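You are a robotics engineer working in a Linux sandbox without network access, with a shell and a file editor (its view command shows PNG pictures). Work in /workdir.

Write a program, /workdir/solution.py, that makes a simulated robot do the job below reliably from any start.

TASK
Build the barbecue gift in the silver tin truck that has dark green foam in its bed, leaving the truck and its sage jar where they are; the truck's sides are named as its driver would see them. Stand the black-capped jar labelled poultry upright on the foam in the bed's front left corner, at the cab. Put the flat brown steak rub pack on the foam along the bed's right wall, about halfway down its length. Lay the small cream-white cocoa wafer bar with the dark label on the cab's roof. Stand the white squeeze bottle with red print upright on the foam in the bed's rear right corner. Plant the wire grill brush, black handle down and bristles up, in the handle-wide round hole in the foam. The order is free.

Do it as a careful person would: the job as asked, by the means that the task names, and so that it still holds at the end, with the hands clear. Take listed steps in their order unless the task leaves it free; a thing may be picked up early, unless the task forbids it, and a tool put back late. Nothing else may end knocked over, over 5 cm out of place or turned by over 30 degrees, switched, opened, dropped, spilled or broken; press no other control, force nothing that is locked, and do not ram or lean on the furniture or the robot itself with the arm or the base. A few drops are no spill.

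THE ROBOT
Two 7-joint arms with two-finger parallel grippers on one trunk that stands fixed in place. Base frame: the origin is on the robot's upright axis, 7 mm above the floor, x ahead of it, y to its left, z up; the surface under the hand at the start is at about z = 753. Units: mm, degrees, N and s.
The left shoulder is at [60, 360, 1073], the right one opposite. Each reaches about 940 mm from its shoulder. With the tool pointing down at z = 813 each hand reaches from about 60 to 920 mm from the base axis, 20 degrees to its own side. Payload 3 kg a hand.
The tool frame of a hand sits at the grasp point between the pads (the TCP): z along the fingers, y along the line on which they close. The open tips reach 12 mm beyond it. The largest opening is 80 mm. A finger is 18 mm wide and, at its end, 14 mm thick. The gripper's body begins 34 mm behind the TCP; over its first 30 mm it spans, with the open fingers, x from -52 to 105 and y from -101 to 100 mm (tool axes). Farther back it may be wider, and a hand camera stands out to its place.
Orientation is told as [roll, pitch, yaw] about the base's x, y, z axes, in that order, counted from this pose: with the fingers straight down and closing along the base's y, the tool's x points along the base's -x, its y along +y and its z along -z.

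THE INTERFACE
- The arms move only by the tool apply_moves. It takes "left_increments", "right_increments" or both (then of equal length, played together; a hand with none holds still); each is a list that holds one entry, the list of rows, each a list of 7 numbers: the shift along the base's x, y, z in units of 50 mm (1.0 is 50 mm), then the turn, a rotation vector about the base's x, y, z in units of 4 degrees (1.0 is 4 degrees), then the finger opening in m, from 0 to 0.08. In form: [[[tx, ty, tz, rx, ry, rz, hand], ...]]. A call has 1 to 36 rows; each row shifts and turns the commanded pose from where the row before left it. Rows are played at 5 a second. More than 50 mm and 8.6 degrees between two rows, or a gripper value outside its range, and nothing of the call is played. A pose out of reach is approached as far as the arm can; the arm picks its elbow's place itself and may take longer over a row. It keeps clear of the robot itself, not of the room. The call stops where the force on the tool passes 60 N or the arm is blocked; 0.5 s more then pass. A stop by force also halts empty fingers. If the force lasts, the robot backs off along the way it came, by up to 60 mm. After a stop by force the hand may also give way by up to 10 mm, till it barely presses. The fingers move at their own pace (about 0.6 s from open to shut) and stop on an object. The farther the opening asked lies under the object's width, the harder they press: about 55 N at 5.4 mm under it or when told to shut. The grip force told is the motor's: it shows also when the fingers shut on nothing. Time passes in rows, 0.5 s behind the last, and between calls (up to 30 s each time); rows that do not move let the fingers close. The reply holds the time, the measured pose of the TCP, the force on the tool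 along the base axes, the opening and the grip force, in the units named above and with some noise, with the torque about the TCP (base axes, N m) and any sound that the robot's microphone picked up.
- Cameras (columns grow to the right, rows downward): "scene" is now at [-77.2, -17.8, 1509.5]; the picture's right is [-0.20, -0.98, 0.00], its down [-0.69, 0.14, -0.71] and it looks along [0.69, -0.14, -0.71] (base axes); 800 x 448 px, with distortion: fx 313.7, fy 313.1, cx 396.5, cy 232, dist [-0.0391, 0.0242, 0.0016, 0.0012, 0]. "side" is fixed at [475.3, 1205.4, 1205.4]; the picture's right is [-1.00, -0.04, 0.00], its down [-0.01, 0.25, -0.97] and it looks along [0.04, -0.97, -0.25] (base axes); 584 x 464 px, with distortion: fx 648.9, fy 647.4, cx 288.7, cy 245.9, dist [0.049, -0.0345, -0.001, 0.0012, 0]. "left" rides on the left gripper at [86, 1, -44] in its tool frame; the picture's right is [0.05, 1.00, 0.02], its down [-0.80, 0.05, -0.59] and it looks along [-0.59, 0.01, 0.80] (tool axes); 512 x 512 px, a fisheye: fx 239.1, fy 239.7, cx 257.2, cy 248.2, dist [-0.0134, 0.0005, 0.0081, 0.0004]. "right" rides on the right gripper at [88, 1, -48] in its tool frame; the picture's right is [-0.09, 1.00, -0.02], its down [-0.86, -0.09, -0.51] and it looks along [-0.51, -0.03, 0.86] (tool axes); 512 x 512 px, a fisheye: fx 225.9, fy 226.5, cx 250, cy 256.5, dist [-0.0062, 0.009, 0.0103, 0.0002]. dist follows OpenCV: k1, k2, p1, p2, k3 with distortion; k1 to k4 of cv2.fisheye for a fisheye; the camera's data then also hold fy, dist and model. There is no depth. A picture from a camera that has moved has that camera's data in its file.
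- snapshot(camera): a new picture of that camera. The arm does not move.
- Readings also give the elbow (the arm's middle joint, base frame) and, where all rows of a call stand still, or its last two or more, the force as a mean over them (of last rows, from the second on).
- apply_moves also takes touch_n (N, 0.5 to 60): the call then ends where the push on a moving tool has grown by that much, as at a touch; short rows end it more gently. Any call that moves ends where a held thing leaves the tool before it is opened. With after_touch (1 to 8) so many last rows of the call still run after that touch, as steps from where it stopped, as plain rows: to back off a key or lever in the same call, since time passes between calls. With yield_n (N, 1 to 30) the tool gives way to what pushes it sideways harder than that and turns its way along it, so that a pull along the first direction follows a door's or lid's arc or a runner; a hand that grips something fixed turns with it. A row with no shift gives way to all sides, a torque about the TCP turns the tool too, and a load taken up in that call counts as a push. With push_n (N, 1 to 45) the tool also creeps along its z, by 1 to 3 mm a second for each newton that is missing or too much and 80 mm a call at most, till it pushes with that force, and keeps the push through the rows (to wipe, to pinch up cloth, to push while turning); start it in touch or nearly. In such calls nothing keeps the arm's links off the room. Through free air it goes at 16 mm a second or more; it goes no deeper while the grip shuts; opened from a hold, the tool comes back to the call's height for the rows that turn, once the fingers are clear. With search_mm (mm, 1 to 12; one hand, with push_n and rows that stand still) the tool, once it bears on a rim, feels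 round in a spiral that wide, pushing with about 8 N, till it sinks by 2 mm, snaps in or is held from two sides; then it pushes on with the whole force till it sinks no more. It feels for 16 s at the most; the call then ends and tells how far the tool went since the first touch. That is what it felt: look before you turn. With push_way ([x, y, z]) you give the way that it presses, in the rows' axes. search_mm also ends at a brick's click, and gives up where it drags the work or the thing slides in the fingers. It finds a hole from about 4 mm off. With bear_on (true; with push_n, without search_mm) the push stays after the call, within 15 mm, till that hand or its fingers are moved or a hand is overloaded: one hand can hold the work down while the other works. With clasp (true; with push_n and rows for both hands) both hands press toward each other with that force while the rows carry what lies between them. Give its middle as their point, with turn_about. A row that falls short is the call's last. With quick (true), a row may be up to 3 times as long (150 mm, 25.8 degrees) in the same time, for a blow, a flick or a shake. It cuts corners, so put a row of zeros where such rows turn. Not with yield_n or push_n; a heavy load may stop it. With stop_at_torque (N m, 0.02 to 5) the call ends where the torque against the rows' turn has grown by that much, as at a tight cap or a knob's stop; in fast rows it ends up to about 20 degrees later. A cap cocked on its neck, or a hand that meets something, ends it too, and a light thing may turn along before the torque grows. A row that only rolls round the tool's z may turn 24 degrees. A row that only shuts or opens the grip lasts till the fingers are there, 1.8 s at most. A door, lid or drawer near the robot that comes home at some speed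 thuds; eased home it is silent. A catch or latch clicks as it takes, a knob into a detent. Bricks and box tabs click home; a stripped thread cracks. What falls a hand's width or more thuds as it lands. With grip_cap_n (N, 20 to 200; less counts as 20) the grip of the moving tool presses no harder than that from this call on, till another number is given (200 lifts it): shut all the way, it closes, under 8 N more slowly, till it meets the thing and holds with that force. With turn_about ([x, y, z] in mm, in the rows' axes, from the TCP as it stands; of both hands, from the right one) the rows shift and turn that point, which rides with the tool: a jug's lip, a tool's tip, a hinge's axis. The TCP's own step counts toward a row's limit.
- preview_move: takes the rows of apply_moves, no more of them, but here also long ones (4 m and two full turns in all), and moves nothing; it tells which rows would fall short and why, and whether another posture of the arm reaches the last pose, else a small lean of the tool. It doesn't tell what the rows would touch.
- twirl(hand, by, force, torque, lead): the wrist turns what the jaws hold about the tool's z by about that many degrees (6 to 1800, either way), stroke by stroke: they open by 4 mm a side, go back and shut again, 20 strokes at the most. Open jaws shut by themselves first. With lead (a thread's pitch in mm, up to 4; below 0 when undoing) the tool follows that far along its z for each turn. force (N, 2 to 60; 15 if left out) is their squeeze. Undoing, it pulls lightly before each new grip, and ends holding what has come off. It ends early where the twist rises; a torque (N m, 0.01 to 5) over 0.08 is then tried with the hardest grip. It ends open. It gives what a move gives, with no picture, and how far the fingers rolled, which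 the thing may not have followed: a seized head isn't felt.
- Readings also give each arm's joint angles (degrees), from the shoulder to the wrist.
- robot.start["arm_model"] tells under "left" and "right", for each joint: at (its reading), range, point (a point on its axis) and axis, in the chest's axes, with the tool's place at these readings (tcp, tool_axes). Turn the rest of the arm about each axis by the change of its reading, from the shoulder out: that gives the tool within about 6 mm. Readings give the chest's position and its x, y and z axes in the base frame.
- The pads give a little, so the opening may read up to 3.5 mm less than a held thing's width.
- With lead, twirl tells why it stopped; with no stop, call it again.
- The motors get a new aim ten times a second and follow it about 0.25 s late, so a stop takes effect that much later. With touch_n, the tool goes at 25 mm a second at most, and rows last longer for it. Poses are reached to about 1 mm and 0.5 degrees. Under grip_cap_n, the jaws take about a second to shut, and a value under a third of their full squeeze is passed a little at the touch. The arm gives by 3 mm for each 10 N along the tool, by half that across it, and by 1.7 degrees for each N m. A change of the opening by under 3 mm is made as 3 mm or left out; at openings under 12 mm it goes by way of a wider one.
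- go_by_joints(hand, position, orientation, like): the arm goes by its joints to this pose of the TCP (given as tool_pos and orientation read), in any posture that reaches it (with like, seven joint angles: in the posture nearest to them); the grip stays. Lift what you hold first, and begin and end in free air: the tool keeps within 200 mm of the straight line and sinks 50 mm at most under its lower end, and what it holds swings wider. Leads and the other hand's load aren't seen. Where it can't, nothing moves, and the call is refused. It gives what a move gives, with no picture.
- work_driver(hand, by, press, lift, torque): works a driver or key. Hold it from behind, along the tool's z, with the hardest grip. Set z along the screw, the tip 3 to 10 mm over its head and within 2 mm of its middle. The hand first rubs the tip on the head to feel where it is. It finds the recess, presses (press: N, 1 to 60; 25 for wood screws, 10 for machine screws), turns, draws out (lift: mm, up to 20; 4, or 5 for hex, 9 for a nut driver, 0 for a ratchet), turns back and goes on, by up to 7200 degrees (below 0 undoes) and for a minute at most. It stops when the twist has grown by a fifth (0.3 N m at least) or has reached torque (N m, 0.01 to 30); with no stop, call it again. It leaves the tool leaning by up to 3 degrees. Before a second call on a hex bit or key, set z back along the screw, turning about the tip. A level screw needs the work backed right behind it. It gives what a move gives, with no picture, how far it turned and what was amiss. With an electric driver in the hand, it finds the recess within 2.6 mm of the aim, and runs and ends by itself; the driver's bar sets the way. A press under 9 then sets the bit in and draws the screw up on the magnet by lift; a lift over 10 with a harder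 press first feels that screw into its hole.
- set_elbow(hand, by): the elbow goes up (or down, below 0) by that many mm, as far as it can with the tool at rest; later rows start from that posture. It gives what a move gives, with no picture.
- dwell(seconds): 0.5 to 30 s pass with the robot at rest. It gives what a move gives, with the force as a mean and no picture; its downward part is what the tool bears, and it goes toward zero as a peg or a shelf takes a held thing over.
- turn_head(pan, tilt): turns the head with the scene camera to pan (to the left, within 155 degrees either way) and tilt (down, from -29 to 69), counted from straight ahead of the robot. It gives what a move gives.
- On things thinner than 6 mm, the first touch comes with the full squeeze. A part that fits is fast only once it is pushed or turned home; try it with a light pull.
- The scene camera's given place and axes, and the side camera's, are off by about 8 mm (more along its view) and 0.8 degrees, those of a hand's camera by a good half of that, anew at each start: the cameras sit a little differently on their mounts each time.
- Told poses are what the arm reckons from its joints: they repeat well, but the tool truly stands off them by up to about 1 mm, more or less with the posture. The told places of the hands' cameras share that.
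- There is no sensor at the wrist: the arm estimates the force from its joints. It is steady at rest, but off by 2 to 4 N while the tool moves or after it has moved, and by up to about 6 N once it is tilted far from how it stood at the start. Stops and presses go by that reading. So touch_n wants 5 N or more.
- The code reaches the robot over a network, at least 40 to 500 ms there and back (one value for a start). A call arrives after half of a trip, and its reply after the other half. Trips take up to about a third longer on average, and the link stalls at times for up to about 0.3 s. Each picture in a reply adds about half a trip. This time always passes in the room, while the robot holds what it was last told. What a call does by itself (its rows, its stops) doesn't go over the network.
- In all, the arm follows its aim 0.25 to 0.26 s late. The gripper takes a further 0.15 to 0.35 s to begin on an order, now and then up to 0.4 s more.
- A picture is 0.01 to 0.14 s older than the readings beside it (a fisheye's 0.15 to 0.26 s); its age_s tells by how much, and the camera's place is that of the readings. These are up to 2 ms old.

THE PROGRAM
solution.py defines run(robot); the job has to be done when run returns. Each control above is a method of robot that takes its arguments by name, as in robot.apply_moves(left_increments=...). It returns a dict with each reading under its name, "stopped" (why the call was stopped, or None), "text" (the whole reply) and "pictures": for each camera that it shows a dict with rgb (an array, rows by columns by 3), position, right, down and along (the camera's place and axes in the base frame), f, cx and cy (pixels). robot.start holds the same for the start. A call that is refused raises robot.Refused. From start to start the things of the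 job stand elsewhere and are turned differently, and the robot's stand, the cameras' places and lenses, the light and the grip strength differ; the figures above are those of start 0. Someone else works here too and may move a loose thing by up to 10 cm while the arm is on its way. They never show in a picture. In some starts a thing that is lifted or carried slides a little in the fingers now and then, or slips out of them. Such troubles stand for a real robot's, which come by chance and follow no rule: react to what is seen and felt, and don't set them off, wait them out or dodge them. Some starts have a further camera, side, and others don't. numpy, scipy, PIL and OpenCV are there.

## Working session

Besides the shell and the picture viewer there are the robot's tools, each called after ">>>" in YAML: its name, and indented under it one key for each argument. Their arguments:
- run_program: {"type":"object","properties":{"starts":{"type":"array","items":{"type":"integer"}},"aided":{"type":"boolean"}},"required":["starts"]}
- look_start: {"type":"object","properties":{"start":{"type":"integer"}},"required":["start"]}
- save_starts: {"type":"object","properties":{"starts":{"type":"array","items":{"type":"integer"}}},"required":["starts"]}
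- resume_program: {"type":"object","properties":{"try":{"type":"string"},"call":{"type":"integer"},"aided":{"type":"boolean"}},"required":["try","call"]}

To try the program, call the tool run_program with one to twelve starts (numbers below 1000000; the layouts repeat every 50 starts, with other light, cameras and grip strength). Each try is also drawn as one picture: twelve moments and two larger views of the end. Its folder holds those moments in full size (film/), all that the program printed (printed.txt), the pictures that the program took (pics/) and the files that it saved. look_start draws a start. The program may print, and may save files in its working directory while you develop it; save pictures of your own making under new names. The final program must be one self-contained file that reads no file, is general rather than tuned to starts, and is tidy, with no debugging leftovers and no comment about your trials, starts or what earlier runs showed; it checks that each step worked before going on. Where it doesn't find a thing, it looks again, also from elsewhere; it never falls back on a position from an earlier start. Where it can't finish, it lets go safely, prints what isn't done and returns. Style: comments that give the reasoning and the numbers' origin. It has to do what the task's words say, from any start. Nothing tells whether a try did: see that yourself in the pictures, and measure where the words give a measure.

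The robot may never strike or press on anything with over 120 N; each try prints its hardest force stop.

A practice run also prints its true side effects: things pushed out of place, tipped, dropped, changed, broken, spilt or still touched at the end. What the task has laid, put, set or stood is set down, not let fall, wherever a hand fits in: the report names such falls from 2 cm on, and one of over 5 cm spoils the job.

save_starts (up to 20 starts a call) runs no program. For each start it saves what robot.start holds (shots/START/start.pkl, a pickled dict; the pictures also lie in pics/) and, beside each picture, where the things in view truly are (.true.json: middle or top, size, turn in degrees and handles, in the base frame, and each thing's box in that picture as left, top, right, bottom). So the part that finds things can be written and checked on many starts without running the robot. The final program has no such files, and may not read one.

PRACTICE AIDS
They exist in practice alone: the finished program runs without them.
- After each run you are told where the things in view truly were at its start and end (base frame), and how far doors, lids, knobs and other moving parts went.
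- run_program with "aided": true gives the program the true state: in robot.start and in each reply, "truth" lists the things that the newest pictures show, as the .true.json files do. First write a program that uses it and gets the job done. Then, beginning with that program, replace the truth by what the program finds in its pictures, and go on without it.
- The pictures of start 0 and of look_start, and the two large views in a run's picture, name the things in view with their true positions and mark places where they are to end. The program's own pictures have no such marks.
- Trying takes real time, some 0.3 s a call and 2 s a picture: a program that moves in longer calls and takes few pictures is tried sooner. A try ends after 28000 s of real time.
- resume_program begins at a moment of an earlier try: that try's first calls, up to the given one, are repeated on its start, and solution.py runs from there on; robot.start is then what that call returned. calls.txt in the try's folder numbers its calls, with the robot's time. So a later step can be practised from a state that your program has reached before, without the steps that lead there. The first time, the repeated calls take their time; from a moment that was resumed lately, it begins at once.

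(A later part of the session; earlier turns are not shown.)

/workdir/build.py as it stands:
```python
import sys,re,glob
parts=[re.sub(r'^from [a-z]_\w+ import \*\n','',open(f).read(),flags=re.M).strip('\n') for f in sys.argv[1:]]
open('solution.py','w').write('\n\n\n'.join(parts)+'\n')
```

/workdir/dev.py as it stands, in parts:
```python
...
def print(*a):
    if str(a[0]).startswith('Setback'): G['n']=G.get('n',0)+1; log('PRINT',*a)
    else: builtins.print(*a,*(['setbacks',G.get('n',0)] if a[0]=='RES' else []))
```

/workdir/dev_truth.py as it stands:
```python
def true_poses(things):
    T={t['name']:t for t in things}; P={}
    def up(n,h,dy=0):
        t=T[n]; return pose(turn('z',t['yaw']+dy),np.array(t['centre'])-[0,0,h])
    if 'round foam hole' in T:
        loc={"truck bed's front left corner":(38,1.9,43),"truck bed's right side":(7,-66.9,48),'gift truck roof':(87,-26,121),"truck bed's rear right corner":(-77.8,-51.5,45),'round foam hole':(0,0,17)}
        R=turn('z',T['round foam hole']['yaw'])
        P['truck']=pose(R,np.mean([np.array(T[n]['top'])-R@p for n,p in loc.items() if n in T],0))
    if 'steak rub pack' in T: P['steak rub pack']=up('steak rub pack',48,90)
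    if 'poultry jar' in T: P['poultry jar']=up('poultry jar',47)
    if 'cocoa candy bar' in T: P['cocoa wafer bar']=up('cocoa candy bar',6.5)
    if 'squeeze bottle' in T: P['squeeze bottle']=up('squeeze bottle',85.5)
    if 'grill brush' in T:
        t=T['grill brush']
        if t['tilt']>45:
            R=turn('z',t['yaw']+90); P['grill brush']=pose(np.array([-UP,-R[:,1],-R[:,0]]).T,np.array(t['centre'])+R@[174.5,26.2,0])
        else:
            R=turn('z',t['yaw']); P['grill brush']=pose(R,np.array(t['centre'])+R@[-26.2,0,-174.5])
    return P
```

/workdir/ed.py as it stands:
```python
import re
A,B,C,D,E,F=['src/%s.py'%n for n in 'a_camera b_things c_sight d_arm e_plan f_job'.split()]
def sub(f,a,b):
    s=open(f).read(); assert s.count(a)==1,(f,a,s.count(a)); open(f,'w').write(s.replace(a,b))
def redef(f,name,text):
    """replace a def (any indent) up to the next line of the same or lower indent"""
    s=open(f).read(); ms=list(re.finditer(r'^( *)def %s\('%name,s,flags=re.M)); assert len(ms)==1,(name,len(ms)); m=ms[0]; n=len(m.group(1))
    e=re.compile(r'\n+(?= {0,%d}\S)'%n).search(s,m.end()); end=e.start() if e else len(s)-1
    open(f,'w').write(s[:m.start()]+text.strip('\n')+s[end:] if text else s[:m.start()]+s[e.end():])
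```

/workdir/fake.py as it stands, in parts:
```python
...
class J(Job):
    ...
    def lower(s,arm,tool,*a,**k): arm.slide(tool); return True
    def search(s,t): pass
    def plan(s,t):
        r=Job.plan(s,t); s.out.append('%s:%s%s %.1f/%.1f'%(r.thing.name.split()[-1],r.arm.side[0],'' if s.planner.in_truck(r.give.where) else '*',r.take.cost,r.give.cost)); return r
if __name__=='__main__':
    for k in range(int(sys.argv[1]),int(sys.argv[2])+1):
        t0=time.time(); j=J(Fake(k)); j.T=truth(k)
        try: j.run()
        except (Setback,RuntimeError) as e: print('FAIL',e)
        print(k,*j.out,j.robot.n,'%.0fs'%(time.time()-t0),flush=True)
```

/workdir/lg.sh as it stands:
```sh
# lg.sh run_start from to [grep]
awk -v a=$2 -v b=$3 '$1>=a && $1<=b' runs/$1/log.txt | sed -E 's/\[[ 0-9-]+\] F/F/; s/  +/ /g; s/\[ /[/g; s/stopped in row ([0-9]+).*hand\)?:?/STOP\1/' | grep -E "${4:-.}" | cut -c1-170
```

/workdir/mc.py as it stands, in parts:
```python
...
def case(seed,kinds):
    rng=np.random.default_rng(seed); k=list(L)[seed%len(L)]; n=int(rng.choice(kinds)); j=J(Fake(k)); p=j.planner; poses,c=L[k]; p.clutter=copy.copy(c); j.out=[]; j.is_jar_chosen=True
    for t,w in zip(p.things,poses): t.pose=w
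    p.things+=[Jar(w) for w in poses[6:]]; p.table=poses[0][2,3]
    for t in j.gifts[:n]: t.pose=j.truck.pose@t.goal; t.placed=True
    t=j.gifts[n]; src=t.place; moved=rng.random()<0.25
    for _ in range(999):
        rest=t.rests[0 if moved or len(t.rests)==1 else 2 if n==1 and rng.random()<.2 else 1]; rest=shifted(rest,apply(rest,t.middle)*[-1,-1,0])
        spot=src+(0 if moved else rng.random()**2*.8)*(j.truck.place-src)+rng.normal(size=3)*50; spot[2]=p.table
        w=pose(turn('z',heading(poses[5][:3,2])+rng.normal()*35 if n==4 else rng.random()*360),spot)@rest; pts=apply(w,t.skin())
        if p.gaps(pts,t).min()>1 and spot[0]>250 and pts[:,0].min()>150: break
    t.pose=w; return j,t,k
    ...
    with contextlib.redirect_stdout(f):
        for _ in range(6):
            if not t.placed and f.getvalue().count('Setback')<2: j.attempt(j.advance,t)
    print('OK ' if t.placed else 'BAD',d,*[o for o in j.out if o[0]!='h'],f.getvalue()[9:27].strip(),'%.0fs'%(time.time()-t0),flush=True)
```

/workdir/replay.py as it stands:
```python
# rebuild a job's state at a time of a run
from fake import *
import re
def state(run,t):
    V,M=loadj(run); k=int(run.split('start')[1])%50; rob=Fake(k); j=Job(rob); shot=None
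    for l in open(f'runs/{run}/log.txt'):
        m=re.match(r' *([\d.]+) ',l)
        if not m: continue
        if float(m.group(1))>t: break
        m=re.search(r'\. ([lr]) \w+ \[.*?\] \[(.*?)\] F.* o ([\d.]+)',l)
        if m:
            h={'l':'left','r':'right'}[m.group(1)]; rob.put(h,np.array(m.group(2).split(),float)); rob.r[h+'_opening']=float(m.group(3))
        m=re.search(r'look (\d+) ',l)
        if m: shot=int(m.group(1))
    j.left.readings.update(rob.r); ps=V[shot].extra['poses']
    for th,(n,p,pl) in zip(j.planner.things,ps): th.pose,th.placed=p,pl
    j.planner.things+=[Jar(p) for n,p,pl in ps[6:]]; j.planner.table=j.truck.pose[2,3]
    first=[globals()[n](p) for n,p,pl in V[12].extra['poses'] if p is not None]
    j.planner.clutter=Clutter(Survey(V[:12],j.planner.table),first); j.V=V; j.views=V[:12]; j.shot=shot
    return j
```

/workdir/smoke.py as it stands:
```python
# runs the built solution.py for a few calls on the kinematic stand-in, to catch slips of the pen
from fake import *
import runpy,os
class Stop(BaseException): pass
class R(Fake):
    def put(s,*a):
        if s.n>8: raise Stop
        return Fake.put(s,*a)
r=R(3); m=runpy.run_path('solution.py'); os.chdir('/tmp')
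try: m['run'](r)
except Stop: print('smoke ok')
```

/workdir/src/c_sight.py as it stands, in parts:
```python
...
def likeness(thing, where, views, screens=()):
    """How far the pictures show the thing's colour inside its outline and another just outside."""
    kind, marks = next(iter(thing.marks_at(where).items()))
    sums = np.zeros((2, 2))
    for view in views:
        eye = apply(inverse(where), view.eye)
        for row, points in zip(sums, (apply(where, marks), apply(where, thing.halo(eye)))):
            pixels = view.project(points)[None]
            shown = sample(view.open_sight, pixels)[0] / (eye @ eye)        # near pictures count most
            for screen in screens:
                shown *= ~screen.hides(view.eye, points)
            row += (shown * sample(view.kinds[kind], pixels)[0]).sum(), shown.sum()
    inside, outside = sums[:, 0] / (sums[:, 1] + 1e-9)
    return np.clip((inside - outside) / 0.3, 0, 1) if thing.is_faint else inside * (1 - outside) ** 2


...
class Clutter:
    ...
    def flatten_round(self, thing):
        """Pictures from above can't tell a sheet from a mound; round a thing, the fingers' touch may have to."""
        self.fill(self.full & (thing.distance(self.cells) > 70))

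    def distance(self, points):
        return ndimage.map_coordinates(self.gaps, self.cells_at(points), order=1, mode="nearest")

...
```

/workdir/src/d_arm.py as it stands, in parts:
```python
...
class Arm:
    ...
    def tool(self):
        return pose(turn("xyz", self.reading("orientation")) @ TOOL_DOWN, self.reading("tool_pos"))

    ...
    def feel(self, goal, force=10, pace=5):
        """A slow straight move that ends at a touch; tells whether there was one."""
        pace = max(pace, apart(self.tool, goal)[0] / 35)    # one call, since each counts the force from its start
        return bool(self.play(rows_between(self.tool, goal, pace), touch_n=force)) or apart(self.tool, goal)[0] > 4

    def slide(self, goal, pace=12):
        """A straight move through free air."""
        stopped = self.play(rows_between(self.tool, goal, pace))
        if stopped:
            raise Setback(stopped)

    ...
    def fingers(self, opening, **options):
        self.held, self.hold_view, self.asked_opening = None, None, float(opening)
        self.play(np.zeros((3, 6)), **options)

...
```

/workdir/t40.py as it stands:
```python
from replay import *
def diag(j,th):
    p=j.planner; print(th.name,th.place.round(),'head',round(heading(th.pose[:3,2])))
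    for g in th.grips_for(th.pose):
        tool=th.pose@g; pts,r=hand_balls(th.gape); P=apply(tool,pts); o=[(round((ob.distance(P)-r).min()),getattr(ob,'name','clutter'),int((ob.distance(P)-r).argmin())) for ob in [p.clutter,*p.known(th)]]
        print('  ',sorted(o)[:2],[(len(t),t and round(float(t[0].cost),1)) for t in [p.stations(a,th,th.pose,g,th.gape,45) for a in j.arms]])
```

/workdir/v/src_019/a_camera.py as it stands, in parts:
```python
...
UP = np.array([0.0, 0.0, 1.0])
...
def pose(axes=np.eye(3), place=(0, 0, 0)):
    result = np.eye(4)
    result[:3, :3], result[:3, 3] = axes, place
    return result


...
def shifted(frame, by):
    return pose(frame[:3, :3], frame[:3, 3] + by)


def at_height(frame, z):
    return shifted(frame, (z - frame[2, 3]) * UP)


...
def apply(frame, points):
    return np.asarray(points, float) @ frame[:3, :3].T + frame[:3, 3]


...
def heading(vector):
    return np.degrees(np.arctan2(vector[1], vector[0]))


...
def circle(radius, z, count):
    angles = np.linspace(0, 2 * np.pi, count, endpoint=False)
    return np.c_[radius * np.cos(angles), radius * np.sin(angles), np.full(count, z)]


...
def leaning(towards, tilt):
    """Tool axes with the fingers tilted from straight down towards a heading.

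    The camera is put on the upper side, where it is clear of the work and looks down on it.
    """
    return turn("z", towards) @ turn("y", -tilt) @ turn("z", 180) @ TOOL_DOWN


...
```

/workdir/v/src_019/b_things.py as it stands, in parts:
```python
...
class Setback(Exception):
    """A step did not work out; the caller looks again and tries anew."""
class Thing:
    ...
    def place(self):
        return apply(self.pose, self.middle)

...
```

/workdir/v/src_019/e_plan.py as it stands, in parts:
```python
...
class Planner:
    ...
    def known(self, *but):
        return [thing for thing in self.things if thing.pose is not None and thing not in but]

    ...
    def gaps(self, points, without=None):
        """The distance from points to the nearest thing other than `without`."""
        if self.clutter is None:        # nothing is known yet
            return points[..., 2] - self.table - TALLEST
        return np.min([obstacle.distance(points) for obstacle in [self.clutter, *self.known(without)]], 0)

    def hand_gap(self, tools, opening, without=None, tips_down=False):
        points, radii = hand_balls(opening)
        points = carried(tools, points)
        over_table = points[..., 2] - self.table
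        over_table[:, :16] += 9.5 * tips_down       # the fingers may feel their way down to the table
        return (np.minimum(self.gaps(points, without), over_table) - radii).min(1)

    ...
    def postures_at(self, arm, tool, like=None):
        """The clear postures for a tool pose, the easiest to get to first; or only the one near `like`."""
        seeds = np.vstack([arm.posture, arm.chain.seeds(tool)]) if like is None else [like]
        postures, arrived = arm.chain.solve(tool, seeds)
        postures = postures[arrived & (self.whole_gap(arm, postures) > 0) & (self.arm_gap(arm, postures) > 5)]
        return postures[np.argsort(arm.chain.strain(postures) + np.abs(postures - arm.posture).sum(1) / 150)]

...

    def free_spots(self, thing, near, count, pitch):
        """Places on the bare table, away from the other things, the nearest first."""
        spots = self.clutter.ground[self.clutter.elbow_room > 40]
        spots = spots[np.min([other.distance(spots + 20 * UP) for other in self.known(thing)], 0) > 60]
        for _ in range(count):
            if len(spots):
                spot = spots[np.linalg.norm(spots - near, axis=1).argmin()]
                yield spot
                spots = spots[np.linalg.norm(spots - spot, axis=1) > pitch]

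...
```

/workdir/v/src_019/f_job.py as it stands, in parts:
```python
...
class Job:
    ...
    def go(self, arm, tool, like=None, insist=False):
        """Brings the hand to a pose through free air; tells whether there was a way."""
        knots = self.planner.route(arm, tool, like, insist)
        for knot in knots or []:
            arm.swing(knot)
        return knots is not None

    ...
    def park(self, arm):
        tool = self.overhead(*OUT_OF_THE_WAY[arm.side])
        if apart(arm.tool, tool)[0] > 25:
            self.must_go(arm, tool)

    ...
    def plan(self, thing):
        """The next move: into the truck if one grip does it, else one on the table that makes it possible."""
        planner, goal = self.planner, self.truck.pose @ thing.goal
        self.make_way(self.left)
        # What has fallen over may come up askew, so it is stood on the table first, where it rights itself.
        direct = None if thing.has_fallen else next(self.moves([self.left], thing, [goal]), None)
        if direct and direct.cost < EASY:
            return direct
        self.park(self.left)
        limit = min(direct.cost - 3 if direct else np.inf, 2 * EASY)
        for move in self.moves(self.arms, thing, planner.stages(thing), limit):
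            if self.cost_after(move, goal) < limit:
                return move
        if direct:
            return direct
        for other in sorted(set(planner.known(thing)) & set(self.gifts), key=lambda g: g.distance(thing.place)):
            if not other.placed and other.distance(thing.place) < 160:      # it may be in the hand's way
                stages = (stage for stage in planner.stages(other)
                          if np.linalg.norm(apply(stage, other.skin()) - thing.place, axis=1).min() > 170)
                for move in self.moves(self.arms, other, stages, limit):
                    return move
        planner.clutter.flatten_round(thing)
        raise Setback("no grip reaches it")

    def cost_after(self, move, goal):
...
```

```bash
cd /workdir && python3 - <<'E'
from ed import *
sub(C,'''    return np.clip((inside - outside) / 0.3, 0, 1) if thing.is_faint else inside * (1 - outside) ** 2
''','''    if thing.is_faint:      # its sunny side lacks the tint, so a single picture can't rule it out
        return np.clip((inside - outside) / 0.3, 0.4 * (len(views) == 1), 1)
    return inside * (1 - outside) ** 2
''')
sub(E,'''    def free_spots(''','''    def shoves(self, thing):
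        """Where the shut fingers could begin and end a push that gets a lying thing into the open; the best first."""
        skin, found = apply(thing.pose, thing.skin()), []
        for way in circle(1, 0, 24):
            room = [self.gaps(skin + k * way, thing).min() for k in (0, 15, 35, 60)]
            behind = next(point for point in (thing.place - k * way for k in itertools.count(0, 2))
                          if thing.distance(point) > 22)       # the shut tips are 17 mm from middle to corner
            for aside, tilt in itertools.product((0, 90, 180, 270), (0, 25)):
                start = pose(leaning(heading(way) + aside, tilt), (*behind[:2], self.table + 18))
                tools = [shifted(start, k * step) for step in (UP, way) for k in range(0, 71, 10)]
                if min(room) > min(room[0] - 1, 20) and self.hand_gap(np.array(tools), 0, thing, True).min() > 4:
                    gain = self.gaps((thing.place + 60 * way)[None], thing)[0]
                    found.append((np.linalg.norm(behind - thing.place) / 4 - gain, start, tools[-1]))
        return [entry[1:] for entry in sorted(found, key=merit_of)]

    def free_spots(''')
sub(F,'''        planner.clutter.flatten_round(thing)
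        raise Setback("no grip reaches it")
''','''        if not (thing.place[2] < planner.table + 30 and self.shove(thing)):
            planner.clutter.flatten_round(thing)
        raise Setback("no grip reaches it")

    def shove(self, thing):
        """Pushes a lying thing away from what keeps the hand off it; tells whether there was a way to."""
        for (start, end), arm in itertools.product(self.planner.shoves(thing), self.arms):
            if all(len(self.planner.postures_at(arm, tool)) for tool in (shifted(start, 70 * UP), shifted(end, 70 * UP))) \\
                    and self.go(arm, shifted(start, 70 * UP)):
                thing.astray = thing.handled = True
                arm.fingers(0)
                if arm.feel(start):
                    arm.slide(shifted(arm.tool, 3 * UP))
                arm.feel(at_height(end, arm.tool[2, 3]))
                arm.slide(shifted(arm.tool, (start - end)[:3, 3] / 10 + 70 * UP))
                arm.fingers(80)
                return True
        return False
''')
E
cat mc.sh; cat > t51.py <<'E'
from t40 import *
import time
j=state('019_start11',440)
th=j.gifts[1]; t0=time.time()
S=j.planner.shoves(th); print(time.time()-t0,len(S))
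for s,e in S[:8]: print(s[:3,3].round(),e[:3,3].round(),round(heading(s[:3,0])),s[2,2].round(2),[len(j.planner.postures_at(a,shifted(s,70*UP))) for a in j.arms])
E
python3 t51.py
```

```text
(OMP_NUM_THREADS=1 timeout 570 python3 mc.py 0 $@ > v/f0.txt 2>&1 &  OMP_NUM_THREADS=1 timeout 570 python3 mc.py 1 $@ > v/f1.txt 2>&1; wait); cat v/f0.txt v/f1.txt | grep -v '^OK'; cat v/f0.txt v/f1.txt | grep -c '^OK'
0.6807279586791992 12
[911.  47. 783.] [862.  -3. 783.] 135 -0.91 [0, 0]
[930.  39. 783.] [870.   4. 783.] 120 -0.91 [0, 0]
[936.  20. 783.] [868.   2. 783.] 105 -0.91 [0, 0]
[938.   2. 783.] [868.   2. 783.] -90 -1.0 [0, 0]
[938.   2. 783.] [868.   2. 783.] 90 -0.91 [0, 0]
[795.  21. 783.] [862.   3. 783.] -105 -1.0 [0, 0]
[938. -18. 783.] [870.   1. 783.] -105 -1.0 [0, 0]
[938. -18. 783.] [870.   1. 783.] 75 -0.91 [0, 0]
```

```bash
cd /workdir && python3 - <<'E'
from ed import *
redef(E,'shoves','''    def shoves(self, thing):
        """Where the shut fingers could begin and end a push that gets a lying thing into the open; the best first."""
        skin, ways = apply(thing.pose, thing.skin()), circle(1, 0, 24)
        for way in ways[np.argsort(-self.gaps(thing.place + 60 * ways, thing))]:
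            room = [self.gaps(skin + k * way, thing).min() for k in (0, 15, 35, 60)]
            if min(room) < min(room[0] - 1, 20):
                continue
            behind = next(point for point in (thing.place - k * way for k in itertools.count(0, 2))
                          if thing.distance(point) > 22)       # the shut tips are 17 mm from middle to corner
            for tilt, aside in itertools.product((0, 25, 50), range(0, 360, 30)):
                start = pose(leaning(heading(way) + aside, tilt), (*behind[:2], self.table + 18))
                down, along = (np.array([shifted(start, k * step) for k in range(0, 71, 10)]) for step in (UP, way))
                if self.hand_gap(down, 0, None, True).min() > 3 and self.hand_gap(along, 0, thing, True).min() > 3:
                    yield start, along[-1]
''')
E
cat > t51.py <<'E'
from t40 import *
import time
j=state('019_start11',440)
for a in j.arms: j.park(a)
th=j.gifts[1]; t0=time.time()
S=list(j.planner.shoves(th)); print(time.time()-t0,len(S))
for s,e in S[:18]: print(s[:3,3].round(),e[:3,3].round(),round(heading(s[:3,0])),s[2,2].round(2),[len(j.planner.postures_at(a,shifted(s,70*UP))) for a in j.arms])
E
python3 t51.py
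```

```text
2.000009298324585 68
[911.  47. 783.] [862.  -3. 783.] 135 -0.91 [0, 0]
[911.  47. 783.] [862.  -3. 783.] 135 -0.64 [0, 0]
[855.  44. 783.] [873. -23. 783.] 75 -0.91 [0, 0]
[842.  43. 783.] [877. -17. 783.] 60 -0.91 [0, 0]
[842.  43. 783.] [877. -17. 783.] 60 -0.64 [0, 7]
[842.  43. 783.] [877. -17. 783.] 90 -0.64 [0, 0]
[930.  39. 783.] [870.   4. 783.] 90 -0.91 [0, 0]
[930.  39. 783.] [870.   4. 783.] 120 -0.91 [0, 0]
[930.  39. 783.] [870.   4. 783.] 150 -0.91 [0, 0]
[930.  39. 783.] [870.   4. 783.] 90 -0.64 [0, 0]
[930.  39. 783.] [870.   4. 783.] 120 -0.64 [0, 0]
[930.  39. 783.] [870.   4. 783.] 150 -0.64 [0, 0]
[825.  43. 783.] [875.  -7. 783.] 45 -0.64 [0, 16]
[825.  43. 783.] [875.  -7. 783.] 75 -0.64 [0, 8]
[936.  20. 783.] [868.   2. 783.] -75 -1.0 [0, 0]
[936.  20. 783.] [868.   2. 783.] 75 -0.91 [0, 0]
[936.  20. 783.] [868.   2. 783.] 105 -0.91 [0, 0]
[936.  20. 783.] [868.   2. 783.] 135 -0.91 [0, 0]
```

```bash
cd /workdir && python3 - <<'E'
s=open('fake.py').read()
s=s.replace("    def search(s,t): pass\n","""    def search(s,t): pass
    def shove(s,t):
        old=Arm.feel; P=[]
        def f(a,g,*b,**k): P.append(g[:3,3]); return old(a,g,*b,**k)
        Arm.feel=f
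        try: r=Job.shove(s,t)
        finally: Arm.feel=old
        s.out.append('SHOVE' if r else 'noshove')
        if r: t.pose=shifted(t.pose,(P[1]-P[0])*[.87,.87,0])
        return r
""")
open('fake.py','w').write(s)
s=open('mc.py').read()
s=s.replace("count('Setback')<2","count('Setback')<3").replace("range(6):","range(7):").replace("rng.random()**2*.8","(rng.random()**2*.8 if seed<1000 else .55+.3*rng.random())")
open('mc.py','w').write(s)
E
sh mc.sh 1000 50 01122334; grep -h SHOVE v/f0.txt v/f1.txt | grep OK
```

```text
BAD 1042 L2 bottle [ 702. -111.] h-16 z0 noshove noshove noshove no grip reaches it 11s
BAD 1046 L18 bar [642. -60.] h0 z1 bottle:r* 0.0/0.0 brush:r* 0.8/0.3 noshove SHOVE SHOVE no grip reaches it 25s
48
OK  1040 L0 pack [732. -78.] h143 z0 bottle:r* 0.0/0.0 SHOVE SHOVE pack:r* 0.3/0.0 pack:l 0.0/2.3 no grip reaches it 12s
OK  1011 L1 pack [593.  -9.] h-118 z0 brush:r* 0.2/0.2 SHOVE pack:r* 0.3/0.3 pack:l 0.1/0.0 no grip reaches it 10s
OK  1019 L9 pack [ 679. -128.] h-40 z0 bottle:r* 0.0/0.0 SHOVE pack:r* 1.1/0.0 pack:l 0.5/0.1 no grip reaches it 11s
OK  1029 L9 jar [671. 208.] h4 z0 SHOVE jar:l* 2.0/0.0 jar:l 0.0/0.6 no grip reaches it 11s
OK  1047 L6 pack [735. -32.] h134 z0 bottle:r* 0.0/0.0 SHOVE pack:r* 2.5/0.1 pack:r* 0.5/0.0 pack:l 0.8/0.6 no grip reaches it 17s
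```

```bash
cd /workdir && cat > t51.py <<'E'
from mc import *
from t40 import diag
for seed in (1042,1046):
    j,t,k=case(seed,[int(c) for c in '01122334'])
    diag(j,t)
    print([(o.name,o.place.round().tolist(),round(float(o.distance(apply(t.pose,t.skin())).min()))) for o in j.planner.known(t)], j.planner.clutter.distance(apply(t.pose,t.skin())).min())
E
python3 t51.py
```

```text
squeeze bottle [ 702. -111.  782.] head -17
   [(-22, 'truck', 209), (61, 'steak rub pack', 151)] [(0, []), (0, [])]
   [(-24, 'truck', 208), (43, 'steak rub pack', 105)] [(0, []), (0, [])]
   [(-17, 'truck', 108), (59, 'clutter', 31)] [(0, []), (0, [])]
   [(-18, 'truck', 133), (12, 'steak rub pack', 105)] [(0, []), (0, [])]
   [(-11, 'truck', 5), (54, 'clutter', 31)] [(0, []), (0, [])]
   [(-22, 'truck', 208), (57, 'clutter', 120)] [(0, []), (0, [])]
   [(-11, 'truck', 5), (47, 'clutter', 31)] [(0, []), (0, [])]
   [(-36, 'truck', 208), (41, 'steak rub pack', 208)] [(0, []), (0, [])]
   [(-19, 'truck', 1), (7, 'steak rub pack', 136)] [(0, []), (0, [])]
   [(-17, 'truck', 1), (7, 'steak rub pack', 166)] [(0, []), (0, [])]
   [(-20, 'truck', 1), (7, 'steak rub pack', 183)] [(0, []), (0, [])]
[('truck', [790.0, 15.0, 803.0], 4), ('cocoa wafer bar', [829.0, 94.0, 882.0], 212), ('steak rub pack', [825.0, -14.0, 851.0], 86), ('poultry jar', [781.0, 61.0, 848.0], 141), ('grill brush', [474.0, -32.0, 768.0], 82), ('poultry jar', [674.0, -456.0, 805.0], 291), ('poultry jar', [648.0, -388.0, 805.0], 234)] 105.203606
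cocoa wafer bar [642. -60. 763.] head 0
   [(-11, 'truck', 117), (14, 'squeeze bottle', 210)] [(0, []), (0, [])]
   [(-9, 'truck', 13), (-7, 'squeeze bottle', 211)] [(0, []), (0, [])]
   [(-24, 'squeeze bottle', 208), (-12, 'truck', 13)] [(0, []), (0, [])]
[('truck', [779.0, -49.0, 805.0], 4), ('steak rub pack', [578.0, -261.0, 805.0], 148), ('poultry jar', [498.0, 85.0, 807.0], 168), ('squeeze bottle', [588.0, -169.0, 836.0], 51), ('grill brush', [458.0, -71.0, 770.0], 63), ('poultry jar', [642.0, -443.0, 807.0], 326), ('poultry jar', [636.0, -525.0, 807.0], 407)] 6.1347246
```

```bash
cd /workdir && python3 build.py src/[a-f]_*.py dev_truth.py dev.py && python3 smoke.py && cp -r src v/src_020
```

```text
smoke ok
```

>>> run_program:
  starts: [11,52,55,57,60,64]
  aided: true

```text
start 11: the program ran to its end; ended at 688 s after 402 calls; force stops 0; side effects: none; picture: runs/020_start11/film.png
truly, at the start (base frame, mm): poultry jar middle [588.0, 435.0, 813.0], turned -9.0 degrees; truck bed's front left corner top [839.0, 235.0, 809.0], turned 72.0 degrees; steak rub pack middle [514.0, -381.0, 814.0], turned 76.0 degrees; truck bed's right side top [895.0, 184.0, 814.0], turned 72.0 degrees; cocoa candy bar middle [372.0, 190.0, 772.0], turned 14.0 degrees; gift truck roof top [881.0, 273.0, 887.0], turned 72.0 degrees; squeeze bottle middle [702.0, -95.0, 851.0], turned 96.0 degrees; truck bed's rear right corner top [854.0, 108.0, 811.0], turned 72.0 degrees; grill brush middle [454.0, 76.0, 778.0], turned -72.0 degrees; round foam hole top [829.0, 198.0, 783.0], turned 72.0 degrees; cap tether middle [688.0, -80.0, 950.0]; nozzle tip cap middle [702.0, -95.0, 975.0], turned 96.0 degrees; nozzle cap middle [702.0, -95.0,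 951.0], turned 96.0 degrees; jar cap middle [588.0, 435.0, 854.0], turned -9.0 degrees; paper shred tuft middle [650.0, -214.0, 776.0]; jar cap middle [761.0, -209.0, 854.0], turned -124.0 degrees
truly, at the end (base frame, mm): poultry jar middle [841.0, 237.0, 856.0], turned -73.0 degrees; truck bed's front left corner top [841.0, 238.0, 809.0], turned 72.0 degrees; steak rub pack middle [897.0, 167.0, 862.0], turned 72.0 degrees; truck bed's right side top [897.0, 186.0, 814.0], turned 72.0 degrees; cocoa candy bar middle [884.0, 276.0, 893.0], turned 162.0 degrees; gift truck roof top [882.0, 275.0, 887.0], turned 72.0 degrees; squeeze bottle middle [858.0, 108.0, 896.0], turned 107.0 degrees; grill brush middle [851.0, 219.0, 957.0], turned 42.0 degrees; round foam hole top [831.0, 201.0, 783.0], turned 72.0 degrees; stick-on gift bow middle [627.0, 616.0, 776.0], turned -49.0 degrees; box lid middle [572.0, 756.0, 859.0], turned -86.0 degrees; nougat multipack middle [752.0, 422.0, 774.0], turned 3.0 degrees; gift box middle [572.0, 756.0, 813.0], turned -86.0 degrees; foil heart bag middle [789.0, 488.0, 778.0], turned 3.0 degrees; white chenille stem middle [761.0, 556.0, 768.0], turned -66.0 degrees; glue gun switch middle [786.0, -555.0, 864.0], slid to 0.0 (shut 0.0, open 9.0)
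truly, parts that move: glue gun switch slides from 0 (shut) to 9 (open) mm: 0 at the start, 0 to 0 on the way, 0 at the end; gift truck front left wheel turns from 0 (shut) to 360 (open) degrees: -0 at the start, -0 to 5.6 on the way, 5.6 at the end; gift truck rear left wheel turns from 0 (shut) to 360 (open) degrees: -0 at the start, -0 to 5.6 on the way, 5.6 at the end; gift truck rear right wheel turns from 0 (shut) to 360 (open) degrees: 5.6 at the start, 5.6 to 5.7 on the way, 5.7 at the end; glue gun trigger turns from 0 (shut) to 26 (open) degrees: -0 at the start, -0 to -0 on the way, -0 at the end
RES bar [0, 1, 0]/0 pack [0, -3, 0]/0 jar [0, 0, 0]/0 bottle [-2, -3, 0]/2 brush [1, -1, 0]/0 setbacks 3

start 52: the program ran to its end; ended at 513 s after 269 calls; force stops 0; side effects: none; picture: runs/020_start52/film.png
truly, at the start (base frame, mm): poultry jar middle [519.0, 117.0, 802.0], turned -99.0 degrees; truck bed's front left corner top [781.0, 61.0, 798.0], turned 65.0 degrees; steak rub pack middle [424.0, -191.0, 803.0], turned -99.0 degrees; truck bed's right side top [830.0, 4.0, 803.0], turned 65.0 degrees; cocoa candy bar middle [573.0, 54.0, 762.0], turned 168.0 degrees; gift truck roof top [827.0, 94.0, 876.0], turned 65.0 degrees; squeeze bottle middle [597.0, -108.0, 841.0], turned 75.0 degrees; truck bed's rear right corner top [781.0, -66.0, 800.0], turned 65.0 degrees; grill brush middle [378.0, -52.0, 768.0], turned -94.0 degrees; round foam hole top [767.0, 26.0, 772.0], turned 65.0 degrees; jar cap middle [519.0, 117.0, 844.0], turned -99.0 degrees; nozzle tip cap middle [597.0, -108.0, 965.0], turned 75.0 degrees; nozzle cap middle [597.0, -108.0, 941.0], turned 75.0 degrees; cap tether middle [590.0, -89.0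, 940.0]; jar cap middle [647.0, -389.0, 844.0], turned -156.0 degrees; nougat multipack middle [716.0, 257.0, 764.0], turned -4.0 degrees
truly, at the end (base frame, mm): poultry jar middle [780.0, 58.0, 845.0], turned -139.0 degrees; truck bed's front left corner top [780.0, 58.0, 798.0], turned 65.0 degrees; steak rub pack middle [824.0, -17.0, 851.0], turned -114.0 degrees; truck bed's right side top [830.0, 1.0, 803.0], turned 65.0 degrees; cocoa candy bar middle [831.0, 92.0, 883.0], turned -25.0 degrees; gift truck roof top [827.0, 91.0, 876.0], turned 65.0 degrees; squeeze bottle middle [781.0, -71.0, 886.0], turned 69.0 degrees; truck bed's rear right corner top [781.0, -70.0, 800.0], turned 65.0 degrees; grill brush middle [791.0, 41.0, 946.0], turned 35.0 degrees; box lid middle [592.0, 569.0, 851.0], turned -107.0 degrees; glue gun switch middle [637.0, -718.0, 854.0], slid to 0.0 (shut 0.0, open 9.0); hot glue stick middle [653.0, -710.0, 842.0], turned 52.0 degrees; stick-on gift bow middle [508.0, 428.0, 766.0], turned -153.0 degrees; gift box middle [592.0, 569.0, 803.0], turned -107.0 degrees; hot glue gun middle [629.0, -721.0, 809.0], turned 25.0 degrees; glue gun trigger middle [629.0, -721.0, 792.0], turned to -0.0 degrees (shut 0.0, open 26.0)
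truly, parts that move: glue gun switch slides from 0 (shut) to 9 (open) mm: 0 at the start, 0 to 0 on the way, 0 at the end; glue gun trigger turns from 0 (shut) to 26 (open) degrees: -0 at the start, -0 to -0 on the way, -0 at the end; gift truck front left wheel turns from 0 (shut) to 360 (open) degrees: -0 at the start, -5.6 to 0.2 on the way, -5.6 at the end; gift truck rear left wheel turns from 0 (shut) to 360 (open) degrees: -0 at the start, -5.7 to -0 on the way, -5.7 at the end; gift truck front right wheel turns from 0 (shut) to 360 (open) degrees: -0 at the start, -5.6 to 0.2 on the way, -5.6 at the end; gift truck rear right wheel turns from 0 (shut) to 360 (open) degrees: -5.6 at the start, -5.6 to -5.6 on the way, -5.6 at the end
RES bar [2, -1, 0]/0 pack [0, 1, 0]/0 jar [0, 1, 0]/0 bottle [-1, -1, 0]/2 brush [4, -2, 0]/2 setbacks 0

start 55: the program ran to its end; ended at 608 s after 340 calls; force stops 0; side effects: none; picture: runs/020_start55/film.png
truly, at the start (base frame, mm): poultry jar middle [558.0, 222.0, 805.0], turned -44.0 degrees; truck bed's front left corner top [806.0, 106.0, 801.0], turned 67.0 degrees; steak rub pack middle [335.0, -406.0, 806.0], turned -1.0 degrees; truck bed's right side top [857.0, 51.0, 806.0], turned 67.0 degrees; cocoa candy bar middle [547.0, 365.0, 764.0], turned 145.0 degrees; gift truck roof top [850.0, 141.0, 879.0], turned 67.0 degrees; squeeze bottle middle [575.0, -211.0, 843.0], turned -126.0 degrees; truck bed's rear right corner top [810.0, -21.0, 803.0], turned 67.0 degrees; grill brush middle [401.0, -13.0, 770.0], turned -102.0 degrees; round foam hole top [793.0, 71.0, 775.0], turned 67.0 degrees; nozzle tip cap middle [575.0, -211.0, 967.0], turned -126.0 degrees; nozzle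 cap middle [575.0, -211.0, 943.0], turned -126.0 degrees; cap tether middle [575.0, -231.0, 942.0]; jar cap middle [558.0, 222.0, 846.0], turned -44.0 degrees; jar cap middle [759.0, -6.0, 894.0], turned -115.0 degrees; jar cap middle [687.0, -344.0, 846.0], turned -105.0 degrees
truly, at the end (base frame, mm): poultry jar middle [806.0, 109.0, 848.0], turned -114.0 degrees; truck bed's front left corner top [806.0, 108.0, 801.0], turned 68.0 degrees; steak rub pack middle [855.0, 34.0, 854.0], turned 68.0 degrees; truck bed's right side top [858.0, 53.0, 806.0], turned 68.0 degrees; cocoa candy bar middle [854.0, 143.0, 885.0], turned -23.0 degrees; gift truck roof top [851.0, 143.0, 879.0], turned 67.0 degrees; squeeze bottle middle [815.0, -21.0, 888.0], turned -102.0 degrees; truck bed's rear right corner top [812.0, -19.0, 803.0], turned 68.0 degrees; grill brush middle [816.0, 88.0, 949.0], turned 35.0 degrees; round foam hole top [794.0, 72.0, 775.0], turned 68.0 degrees; box lid middle [583.0, 616.0, 848.0], turned -112.0 degrees; stick-on gift bow middle [519.0, 502.0, 768.0], turned -115.0 degrees; glue gun switch middle [692.0, -677.0, 856.0], slid to 0.0 (shut 0.0, open 9.0); gift box middle [583.0, 616.0, 803.0], turned -112.0 degrees; hot glue stick middle [707.0, -670.0, 845.0], turned 54.0 degrees; hot glue gun middle [684.0, -681.0, 811.0], turned 27.0 degrees
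truly, parts that move: glue gun switch slides from 0 (shut) to 9 (open) mm: 0 at the start, 0 to 0 on the way, 0 at the end; gift truck front left wheel turns from 0 (shut) to 360 (open) degrees: -0 at the start, -0 to 5.6 on the way, 5.6 at the end; glue gun trigger turns from 0 (shut) to 26 (open) degrees: -0 at the start, -0 to -0 on the way, -0 at the end; gift truck rear left wheel turns from 0 (shut) to 360 (open) degrees: -0 at the start, -0 to 5.6 on the way, 5.6 at the end; gift truck rear right wheel turns from 0 (shut) to 360 (open) degrees: 5.6 at the start, 5.6 to 5.6 on the way, 5.6 at the end
RES bar [0, -1, 0]/0 pack [0, -1, 0]/0 jar [1, 1, 0]/0 bottle [0, -3, 0]/2 brush [1, 0, 0]/0 setbacks 1

start 57: the program ran to its end; ended at 886 s after 451 calls; force stops 0; side effects: none; picture: runs/020_start57/film.png
truly, at the start (base frame, mm): poultry jar middle [490.0, 280.0, 805.0], turned -34.0 degrees; truck bed's front left corner top [788.0, 97.0, 801.0], turned 73.0 degrees; steak rub pack middle [326.0, -259.0, 806.0], turned 147.0 degrees; truck bed's right side top [844.0, 47.0, 806.0], turned 73.0 degrees; cocoa candy bar middle [451.0, 34.0, 765.0], turned -141.0 degrees; gift truck roof top [829.0, 136.0, 879.0], turned 73.0 degrees; squeeze bottle middle [615.0, -228.0, 844.0], turned 166.0 degrees; truck bed's rear right corner top [804.0, -30.0, 803.0], turned 73.0 degrees; grill brush middle [399.0, -64.0, 771.0], turned -100.0 degrees; round foam hole top [778.0, 60.0, 775.0], turned 73.0 degrees; nozzle tip cap middle [615.0, -228.0, 967.0], turned 166.0 degrees; cap tether middle [596.0, -236.0, 943.0]; nozzle cap middle [615.0, -228.0, 944.0], turned 166.0 degrees; jar cap middle [490.0, 280.0, 847.0], turned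 -34.0 degrees; nougat multipack middle [697.0, 283.0, 767.0], turned 4.0 degrees; foil heart bag middle [683.0, 360.0, 770.0], turned -6.0 degrees
truly, at the end (base frame, mm): poultry jar middle [787.0, 95.0, 848.0], turned -21.0 degrees; truck bed's front left corner top [786.0, 94.0, 801.0], turned 73.0 degrees; steak rub pack middle [326.0, -259.0, 806.0], turned 147.0 degrees; truck bed's right side top [843.0, 44.0, 806.0], turned 73.0 degrees; cocoa candy bar middle [830.0, 133.0, 886.0], turned 163.0 degrees; gift truck roof top [828.0, 133.0, 879.0], turned 73.0 degrees; squeeze bottle middle [806.0, -34.0, 889.0], turned -166.0 degrees; truck bed's rear right corner top [803.0, -32.0, 803.0], turned 73.0 degrees; grill brush middle [800.0, 77.0, 949.0], turned 42.0 degrees; round foam hole top [777.0, 57.0, 775.0], turned 73.0 degrees; box lid middle [573.0, 609.0, 848.0], turned -75.0 degrees; stick-on gift bow middle [460.0, 464.0, 769.0], turned -83.0 degrees; gift box middle [573.0, 609.0, 803.0], turned -75.0 degrees; glue gun switch middle [747.0, -694.0, 857.0], slid to 0.0 (shut 0.0, open 9.0); wooden heart middle [528.0, -546.0, 761.0], turned -86.0 degrees; foil heart bag middle [683.0, 360.0, 770.0], turned -6.0 degrees
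truly, parts that move: glue gun switch slides from 0 (shut) to 9 (open) mm: 0 at the start, 0 to 0 on the way, 0 at the end; gift truck front left wheel turns from 0 (shut) to 360 (open) degrees: -0 at the start, -5.6 to 0.1 on the way, -5.6 at the end; gift truck rear left wheel turns from 0 (shut) to 360 (open) degrees: -0 at the start, -5.6 to 0.1 on the way, -5.6 at the end
Not done: the steak rub pack is not in the truck.
RES bar [0, -1, 0]/0 pack [-422, 409, -48]/0 jar [2, 0, 0]/0 bottle [-1, -3, 0]/2 brush [3, -3, 0]/1 setbacks 8

start 60: the program ran to its end; ended at 597 s after 299 calls; force stops 0; side effects: none; picture: runs/020_start60/film.png
truly, at the start (base frame, mm): poultry jar middle [577.0, 257.0, 807.0], turned 52.0 degrees; truck bed's front left corner top [767.0, 180.0, 803.0], turned 68.0 degrees; steak rub pack middle [627.0, -96.0, 808.0], turned 13.0 degrees; truck bed's right side top [819.0, 125.0, 808.0], turned 68.0 degrees; cocoa candy bar middle [498.0, 147.0, 766.0], turned 82.0 degrees; gift truck roof top [811.0, 214.0, 881.0], turned 68.0 degrees; squeeze bottle middle [612.0, 21.0, 845.0], turned -96.0 degrees; truck bed's rear right corner top [772.0, 52.0, 805.0], turned 68.0 degrees; grill brush middle [371.0, 21.0, 773.0], turned -98.0 degrees; round foam hole top [754.0, 144.0, 777.0], turned 68.0 degrees; jar cap middle [577.0, 257.0, 848.0], turned 52.0 degrees; cap tether middle [622.0, 3.0, 945.0]; nozzle tip cap middle [612.0, 21.0, 969.0], turned -96.0 degrees; jar cap middle [653.0, -275.0, 848.0], turned -123.0 degrees; nozzle cap middle [612.0, 21.0, 945.0], turned -96.0 degrees; jar cap middle [688.0, -336.0, 848.0], turned -114.0 degrees
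truly, at the end (base frame, mm): poultry jar middle [768.0, 182.0, 850.0], turned 28.0 degrees; truck bed's front left corner top [769.0, 182.0, 803.0], turned 68.0 degrees; steak rub pack middle [817.0, 109.0, 856.0], turned 68.0 degrees; truck bed's right side top [821.0, 127.0, 808.0], turned 68.0 degrees; cocoa candy bar middle [815.0, 216.0, 887.0], turned -22.0 degrees; gift truck roof top [812.0, 217.0, 881.0], turned 68.0 degrees; squeeze bottle middle [774.0, 54.0, 890.0], turned -118.0 degrees; truck bed's rear right corner top [774.0, 55.0, 805.0], turned 68.0 degrees; grill brush middle [780.0, 165.0, 951.0], turned 37.0 degrees; round foam hole top [756.0, 146.0, 777.0], turned 68.0 degrees; stick-on gift bow middle [505.0, 523.0, 770.0], turned -61.0 degrees; glue gun switch middle [657.0, -605.0, 858.0], slid to 0.0 (shut 0.0, open 9.0); hot glue stick middle [673.0, -597.0, 847.0], turned 54.0 degrees; hot glue gun middle [650.0, -609.0, 813.0], turned 28.0 degrees; glue gun trigger middle [650.0, -609.0, 796.0], turned to -0.0 degrees (shut 0.0, open 26.0); box lid middle [623.0, 710.0, 850.0], turned -123.0 degrees
truly, parts that move: glue gun switch slides from 0 (shut) to 9 (open) mm: 0 at the start, 0 to 0 on the way, 0 at the end; glue gun trigger turns from 0 (shut) to 26 (open) degrees: -0 at the start, -0 to -0 on the way, -0 at the end; gift truck front left wheel turns from 0 (shut) to 360 (open) degrees: -0 at the start, -0 to 5.6 on the way, 5.6 at the end; gift truck rear left wheel turns from 0 (shut) to 360 (open) degrees: -0 at the start, -0 to 5.7 on the way, 5.7 at the end; gift truck rear right wheel turns from 0 (shut) to 360 (open) degrees: 5.6 at the start, 5.6 to 5.7 on the way, 5.7 at the end; thermometer needle turns from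 0 (shut) to 240 (open) degrees: 12 at the start, 12 to 12 on the way, 12 at the end
RES bar [-1, -1, 0]/0 pack [1, -1, 0]/0 jar [0, 0, 0]/0 bottle [-1, 0, 0]/2 brush [4, -2, 0]/2 setbacks 1

start 64: the program ran to its end; ended at 600 s after 337 calls; force stops 0; side effects: none; picture: runs/020_start64/film.png
truly, at the start (base frame, mm): poultry jar middle [519.0, 181.0, 812.0], turned 47.0 degrees; truck bed's front left corner top [797.0, 99.0, 808.0], turned 66.0 degrees; steak rub pack middle [491.0, -260.0, 813.0], turned -78.0 degrees; truck bed's right side top [847.0, 42.0, 813.0], turned 66.0 degrees; cocoa candy bar middle [320.0, 326.0, 772.0], turned 38.0 degrees; gift truck roof top [843.0, 132.0, 886.0], turned 66.0 degrees; squeeze bottle middle [567.0, -139.0, 851.0], turned 112.0 degrees; truck bed's rear right corner top [799.0, -29.0, 810.0], turned 66.0 degrees; grill brush middle [392.0, -49.0, 778.0], turned -94.0 degrees; round foam hole top [783.0, 63.0, 782.0], turned 66.0 degrees; nozzle tip cap middle [567.0, -139.0, 975.0], turned 112.0 degrees; cap tether middle [550.0, -128.0, 950.0]; nozzle cap middle [567.0, -139.0, 951.0], turned 112.0 degrees; jar cap middle [519.0, 181.0, 854.0], turned 47.0 degrees; jar cap middle [669.0, -341.0, 854.0], turned -153.0 degrees; jar cap middle [748.0, -12.0, 902.0], turned -116.0 degrees
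truly, at the end (base frame, mm): poultry jar middle [797.0, 97.0, 855.0], turned 9.0 degrees; truck bed's front left corner top [797.0, 97.0, 808.0], turned 66.0 degrees; steak rub pack middle [843.0, 21.0, 861.0], turned -114.0 degrees; truck bed's right side top [847.0, 40.0, 813.0], turned 66.0 degrees; cocoa candy bar middle [843.0, 130.0, 893.0], turned 156.0 degrees; gift truck roof top [842.0, 130.0, 886.0], turned 66.0 degrees; squeeze bottle middle [801.0, -34.0, 896.0], turned 148.0 degrees; truck bed's rear right corner top [798.0, -31.0, 810.0], turned 66.0 degrees; grill brush middle [807.0, 80.0, 956.0], turned 37.0 degrees; round foam hole top [783.0, 61.0, 782.0], turned 66.0 degrees; box lid middle [581.0, 638.0, 860.0], turned -86.0 degrees; glue gun switch middle [664.0, -682.0, 864.0], slid to 0.0 (shut 0.0, open 9.0); stick-on gift bow middle [527.0, 482.0, 776.0], turned -97.0 degrees; hot glue stick middle [680.0, -675.0, 852.0], turned 52.0 degrees; hot glue gun middle [656.0, -686.0, 818.0], turned 26.0 degrees; glue gun trigger middle [657.0, -686.0, 802.0], turned to -0.0 degrees (shut 0.0, open 26.0)
truly, parts that move: glue gun switch slides from 0 (shut) to 9 (open) mm: 0 at the start, 0 to 0 on the way, 0 at the end; glue gun trigger turns from 0 (shut) to 26 (open) degrees: -0 at the start, -0 to -0 on the way, -0 at the end; gift truck front left wheel turns from 0 (shut) to 360 (open) degrees: -0 at the start, -5.6 to -0 on the way, -5.6 at the end; gift truck rear left wheel turns from 0 (shut) to 360 (open) degrees: -0 at the start, -5.6 to -0 on the way, -5.6 at the end; gift truck rear right wheel turns from 0 (shut) to 360 (open) degrees: -5.6 at the start, -5.6 to -5.6 on the way, -5.6 at the end
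RES bar [-1, 1, 0]/0 pack [0, -1, 0]/0 jar [1, 0, 0]/0 bottle [-2, -4, 0]/2 brush [4, -2, 0]/1 setbacks 1
```

```bash
cd /workdir && sh lg.sh 020_start57 0 700 'sight|SETB|PLAN|NOWAY|follow|SURVEY' | head -70; for s in 11 55 60 64; do echo $s; grep -E "PRINT" runs/020_start$s/log.txt; done
```

```text
 48.6 sightings truck 9 [(0.61, [803.0, 52.0, 807.0]), (0.61, [803.0, 52.0, 807.0]), (0.37, [809.0, 75.0, 808.0])]
 91.9 sightings grill brush 12 [(0.58, [496.0, -55.0, 772.0]), (0.25, [768.0, -306.0, 772.0])]
 91.9 sightings squeeze bottle 12 [(0.64, [614.0, -228.0, 839.0])]
 91.9 sightings poultry jar 12 [(0.63, [490.0, 280.0, 809.0]), (0.58, [753.0, -426.0, 809.0]), (0.52, [711.0, -354.0, 809.0]), (0.23, [337.0, -245.0, 809.0]), (0.2, [740.
 91.9 sightings steak rub pack 12 []
 91.9 sightings cocoa wafer bar 12 [(0.68, [452.0, 35.0, 765.0]), (0.34, [572.0, -418.0, 765.0])]
 91.9 SURVEY truck err [-0. -0.1 0.5] yaw -0.3
 91.9 SURVEY cocoa wafer bar err [1.1 1. 0. ] yaw -0.6
 91.9 SURVEY steak rub pack at None
 91.9 SURVEY poultry jar at None
 91.9 SURVEY squeeze bottle err [-0.9 -0.5 0. ] yaw 14.0
 91.9 SURVEY grill brush err [-0.4 -0.2 0.5] yaw -0.2
 91.9 SURVEY poultry jar err [-0.4 0.3 0.5] yaw 34.0
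 91.9 SURVEY poultry jar err [262.7 -706.3 0.5] yaw 34.0
 91.9 SURVEY poultry jar err [220.7 -633.7 0.5] yaw 34.0
 178.3 sightings steak rub pack 7 [(0.26, [689.0, 746.0, 765.0])]
 178.3 SETBACK the steak rub pack is nowhere to be seen
 178.3 PLAN left cocoa wafer bar to [831. 136. 880.] 4.6: 0.3 2.2 tilt 15 az -90 0.6s
 195.8 follow cocoa wafer bar None err [0.7 -0.3 0. ] yaw -0.5
 199.0 follow cocoa wafer bar None err [0.8 -0.5 0. ] yaw -0.5
 308.1 sightings steak rub pack 7 [(0.21, [300.0, -245.0, 779.0])]
 308.1 SETBACK the steak rub pack is nowhere to be seen
 368.1 sightings steak rub pack 7 [(0.25, [687.0, 746.0, 765.0])]
 368.1 SETBACK the steak rub pack is nowhere to be seen
 427.3 sightings steak rub pack 7 [(0.26, [698.0, 747.0, 765.0])]
 427.3 SETBACK the steak rub pack is nowhere to be seen
 483.7 sightings steak rub pack 7 [(0.24, [699.0, 747.0, 765.0])]
 483.7 SETBACK the steak rub pack is nowhere to be seen
 540.8 sightings steak rub pack 7 []
 540.8 SETBACK the steak rub pack is nowhere to be seen
 595.4 sightings steak rub pack 7 [(0.26, [689.0, 746.0, 765.0])]
 595.4 SETBACK the steak rub pack is nowhere to be seen
 654.6 sightings steak rub pack 7 [(0.24, [699.0, 747.0, 765.0])]
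 654.6 SETBACK the steak rub pack is nowhere to be seen
 676.6 follow poultry jar None err [1.6 3.2 0.5] yaw 34.0
 676.6 PLAN left poultry jar to [788. 96. 802.] 0.8: 0.0 0.1 tilt 20 az -180 1.0s
 686.1 follow poultry jar None err [0.6 -0.1 0.5] yaw 34.0
 689.3 follow poultry jar None err [0.3 0.8 0.5] yaw 34.0
11
 128.3 PRINT Setback: the poultry jar isn't where it was
 384.0 PRINT Setback: the squeeze bottle isn't where it was
 564.2 PRINT Setback: it didn't come to stand
55
 491.8 PRINT Setback: the grill brush slipped out of the fingers
60
 159.1 PRINT Setback: the cocoa wafer bar isn't where it was
64
 475.1 PRINT Setback: it didn't come to stand
```

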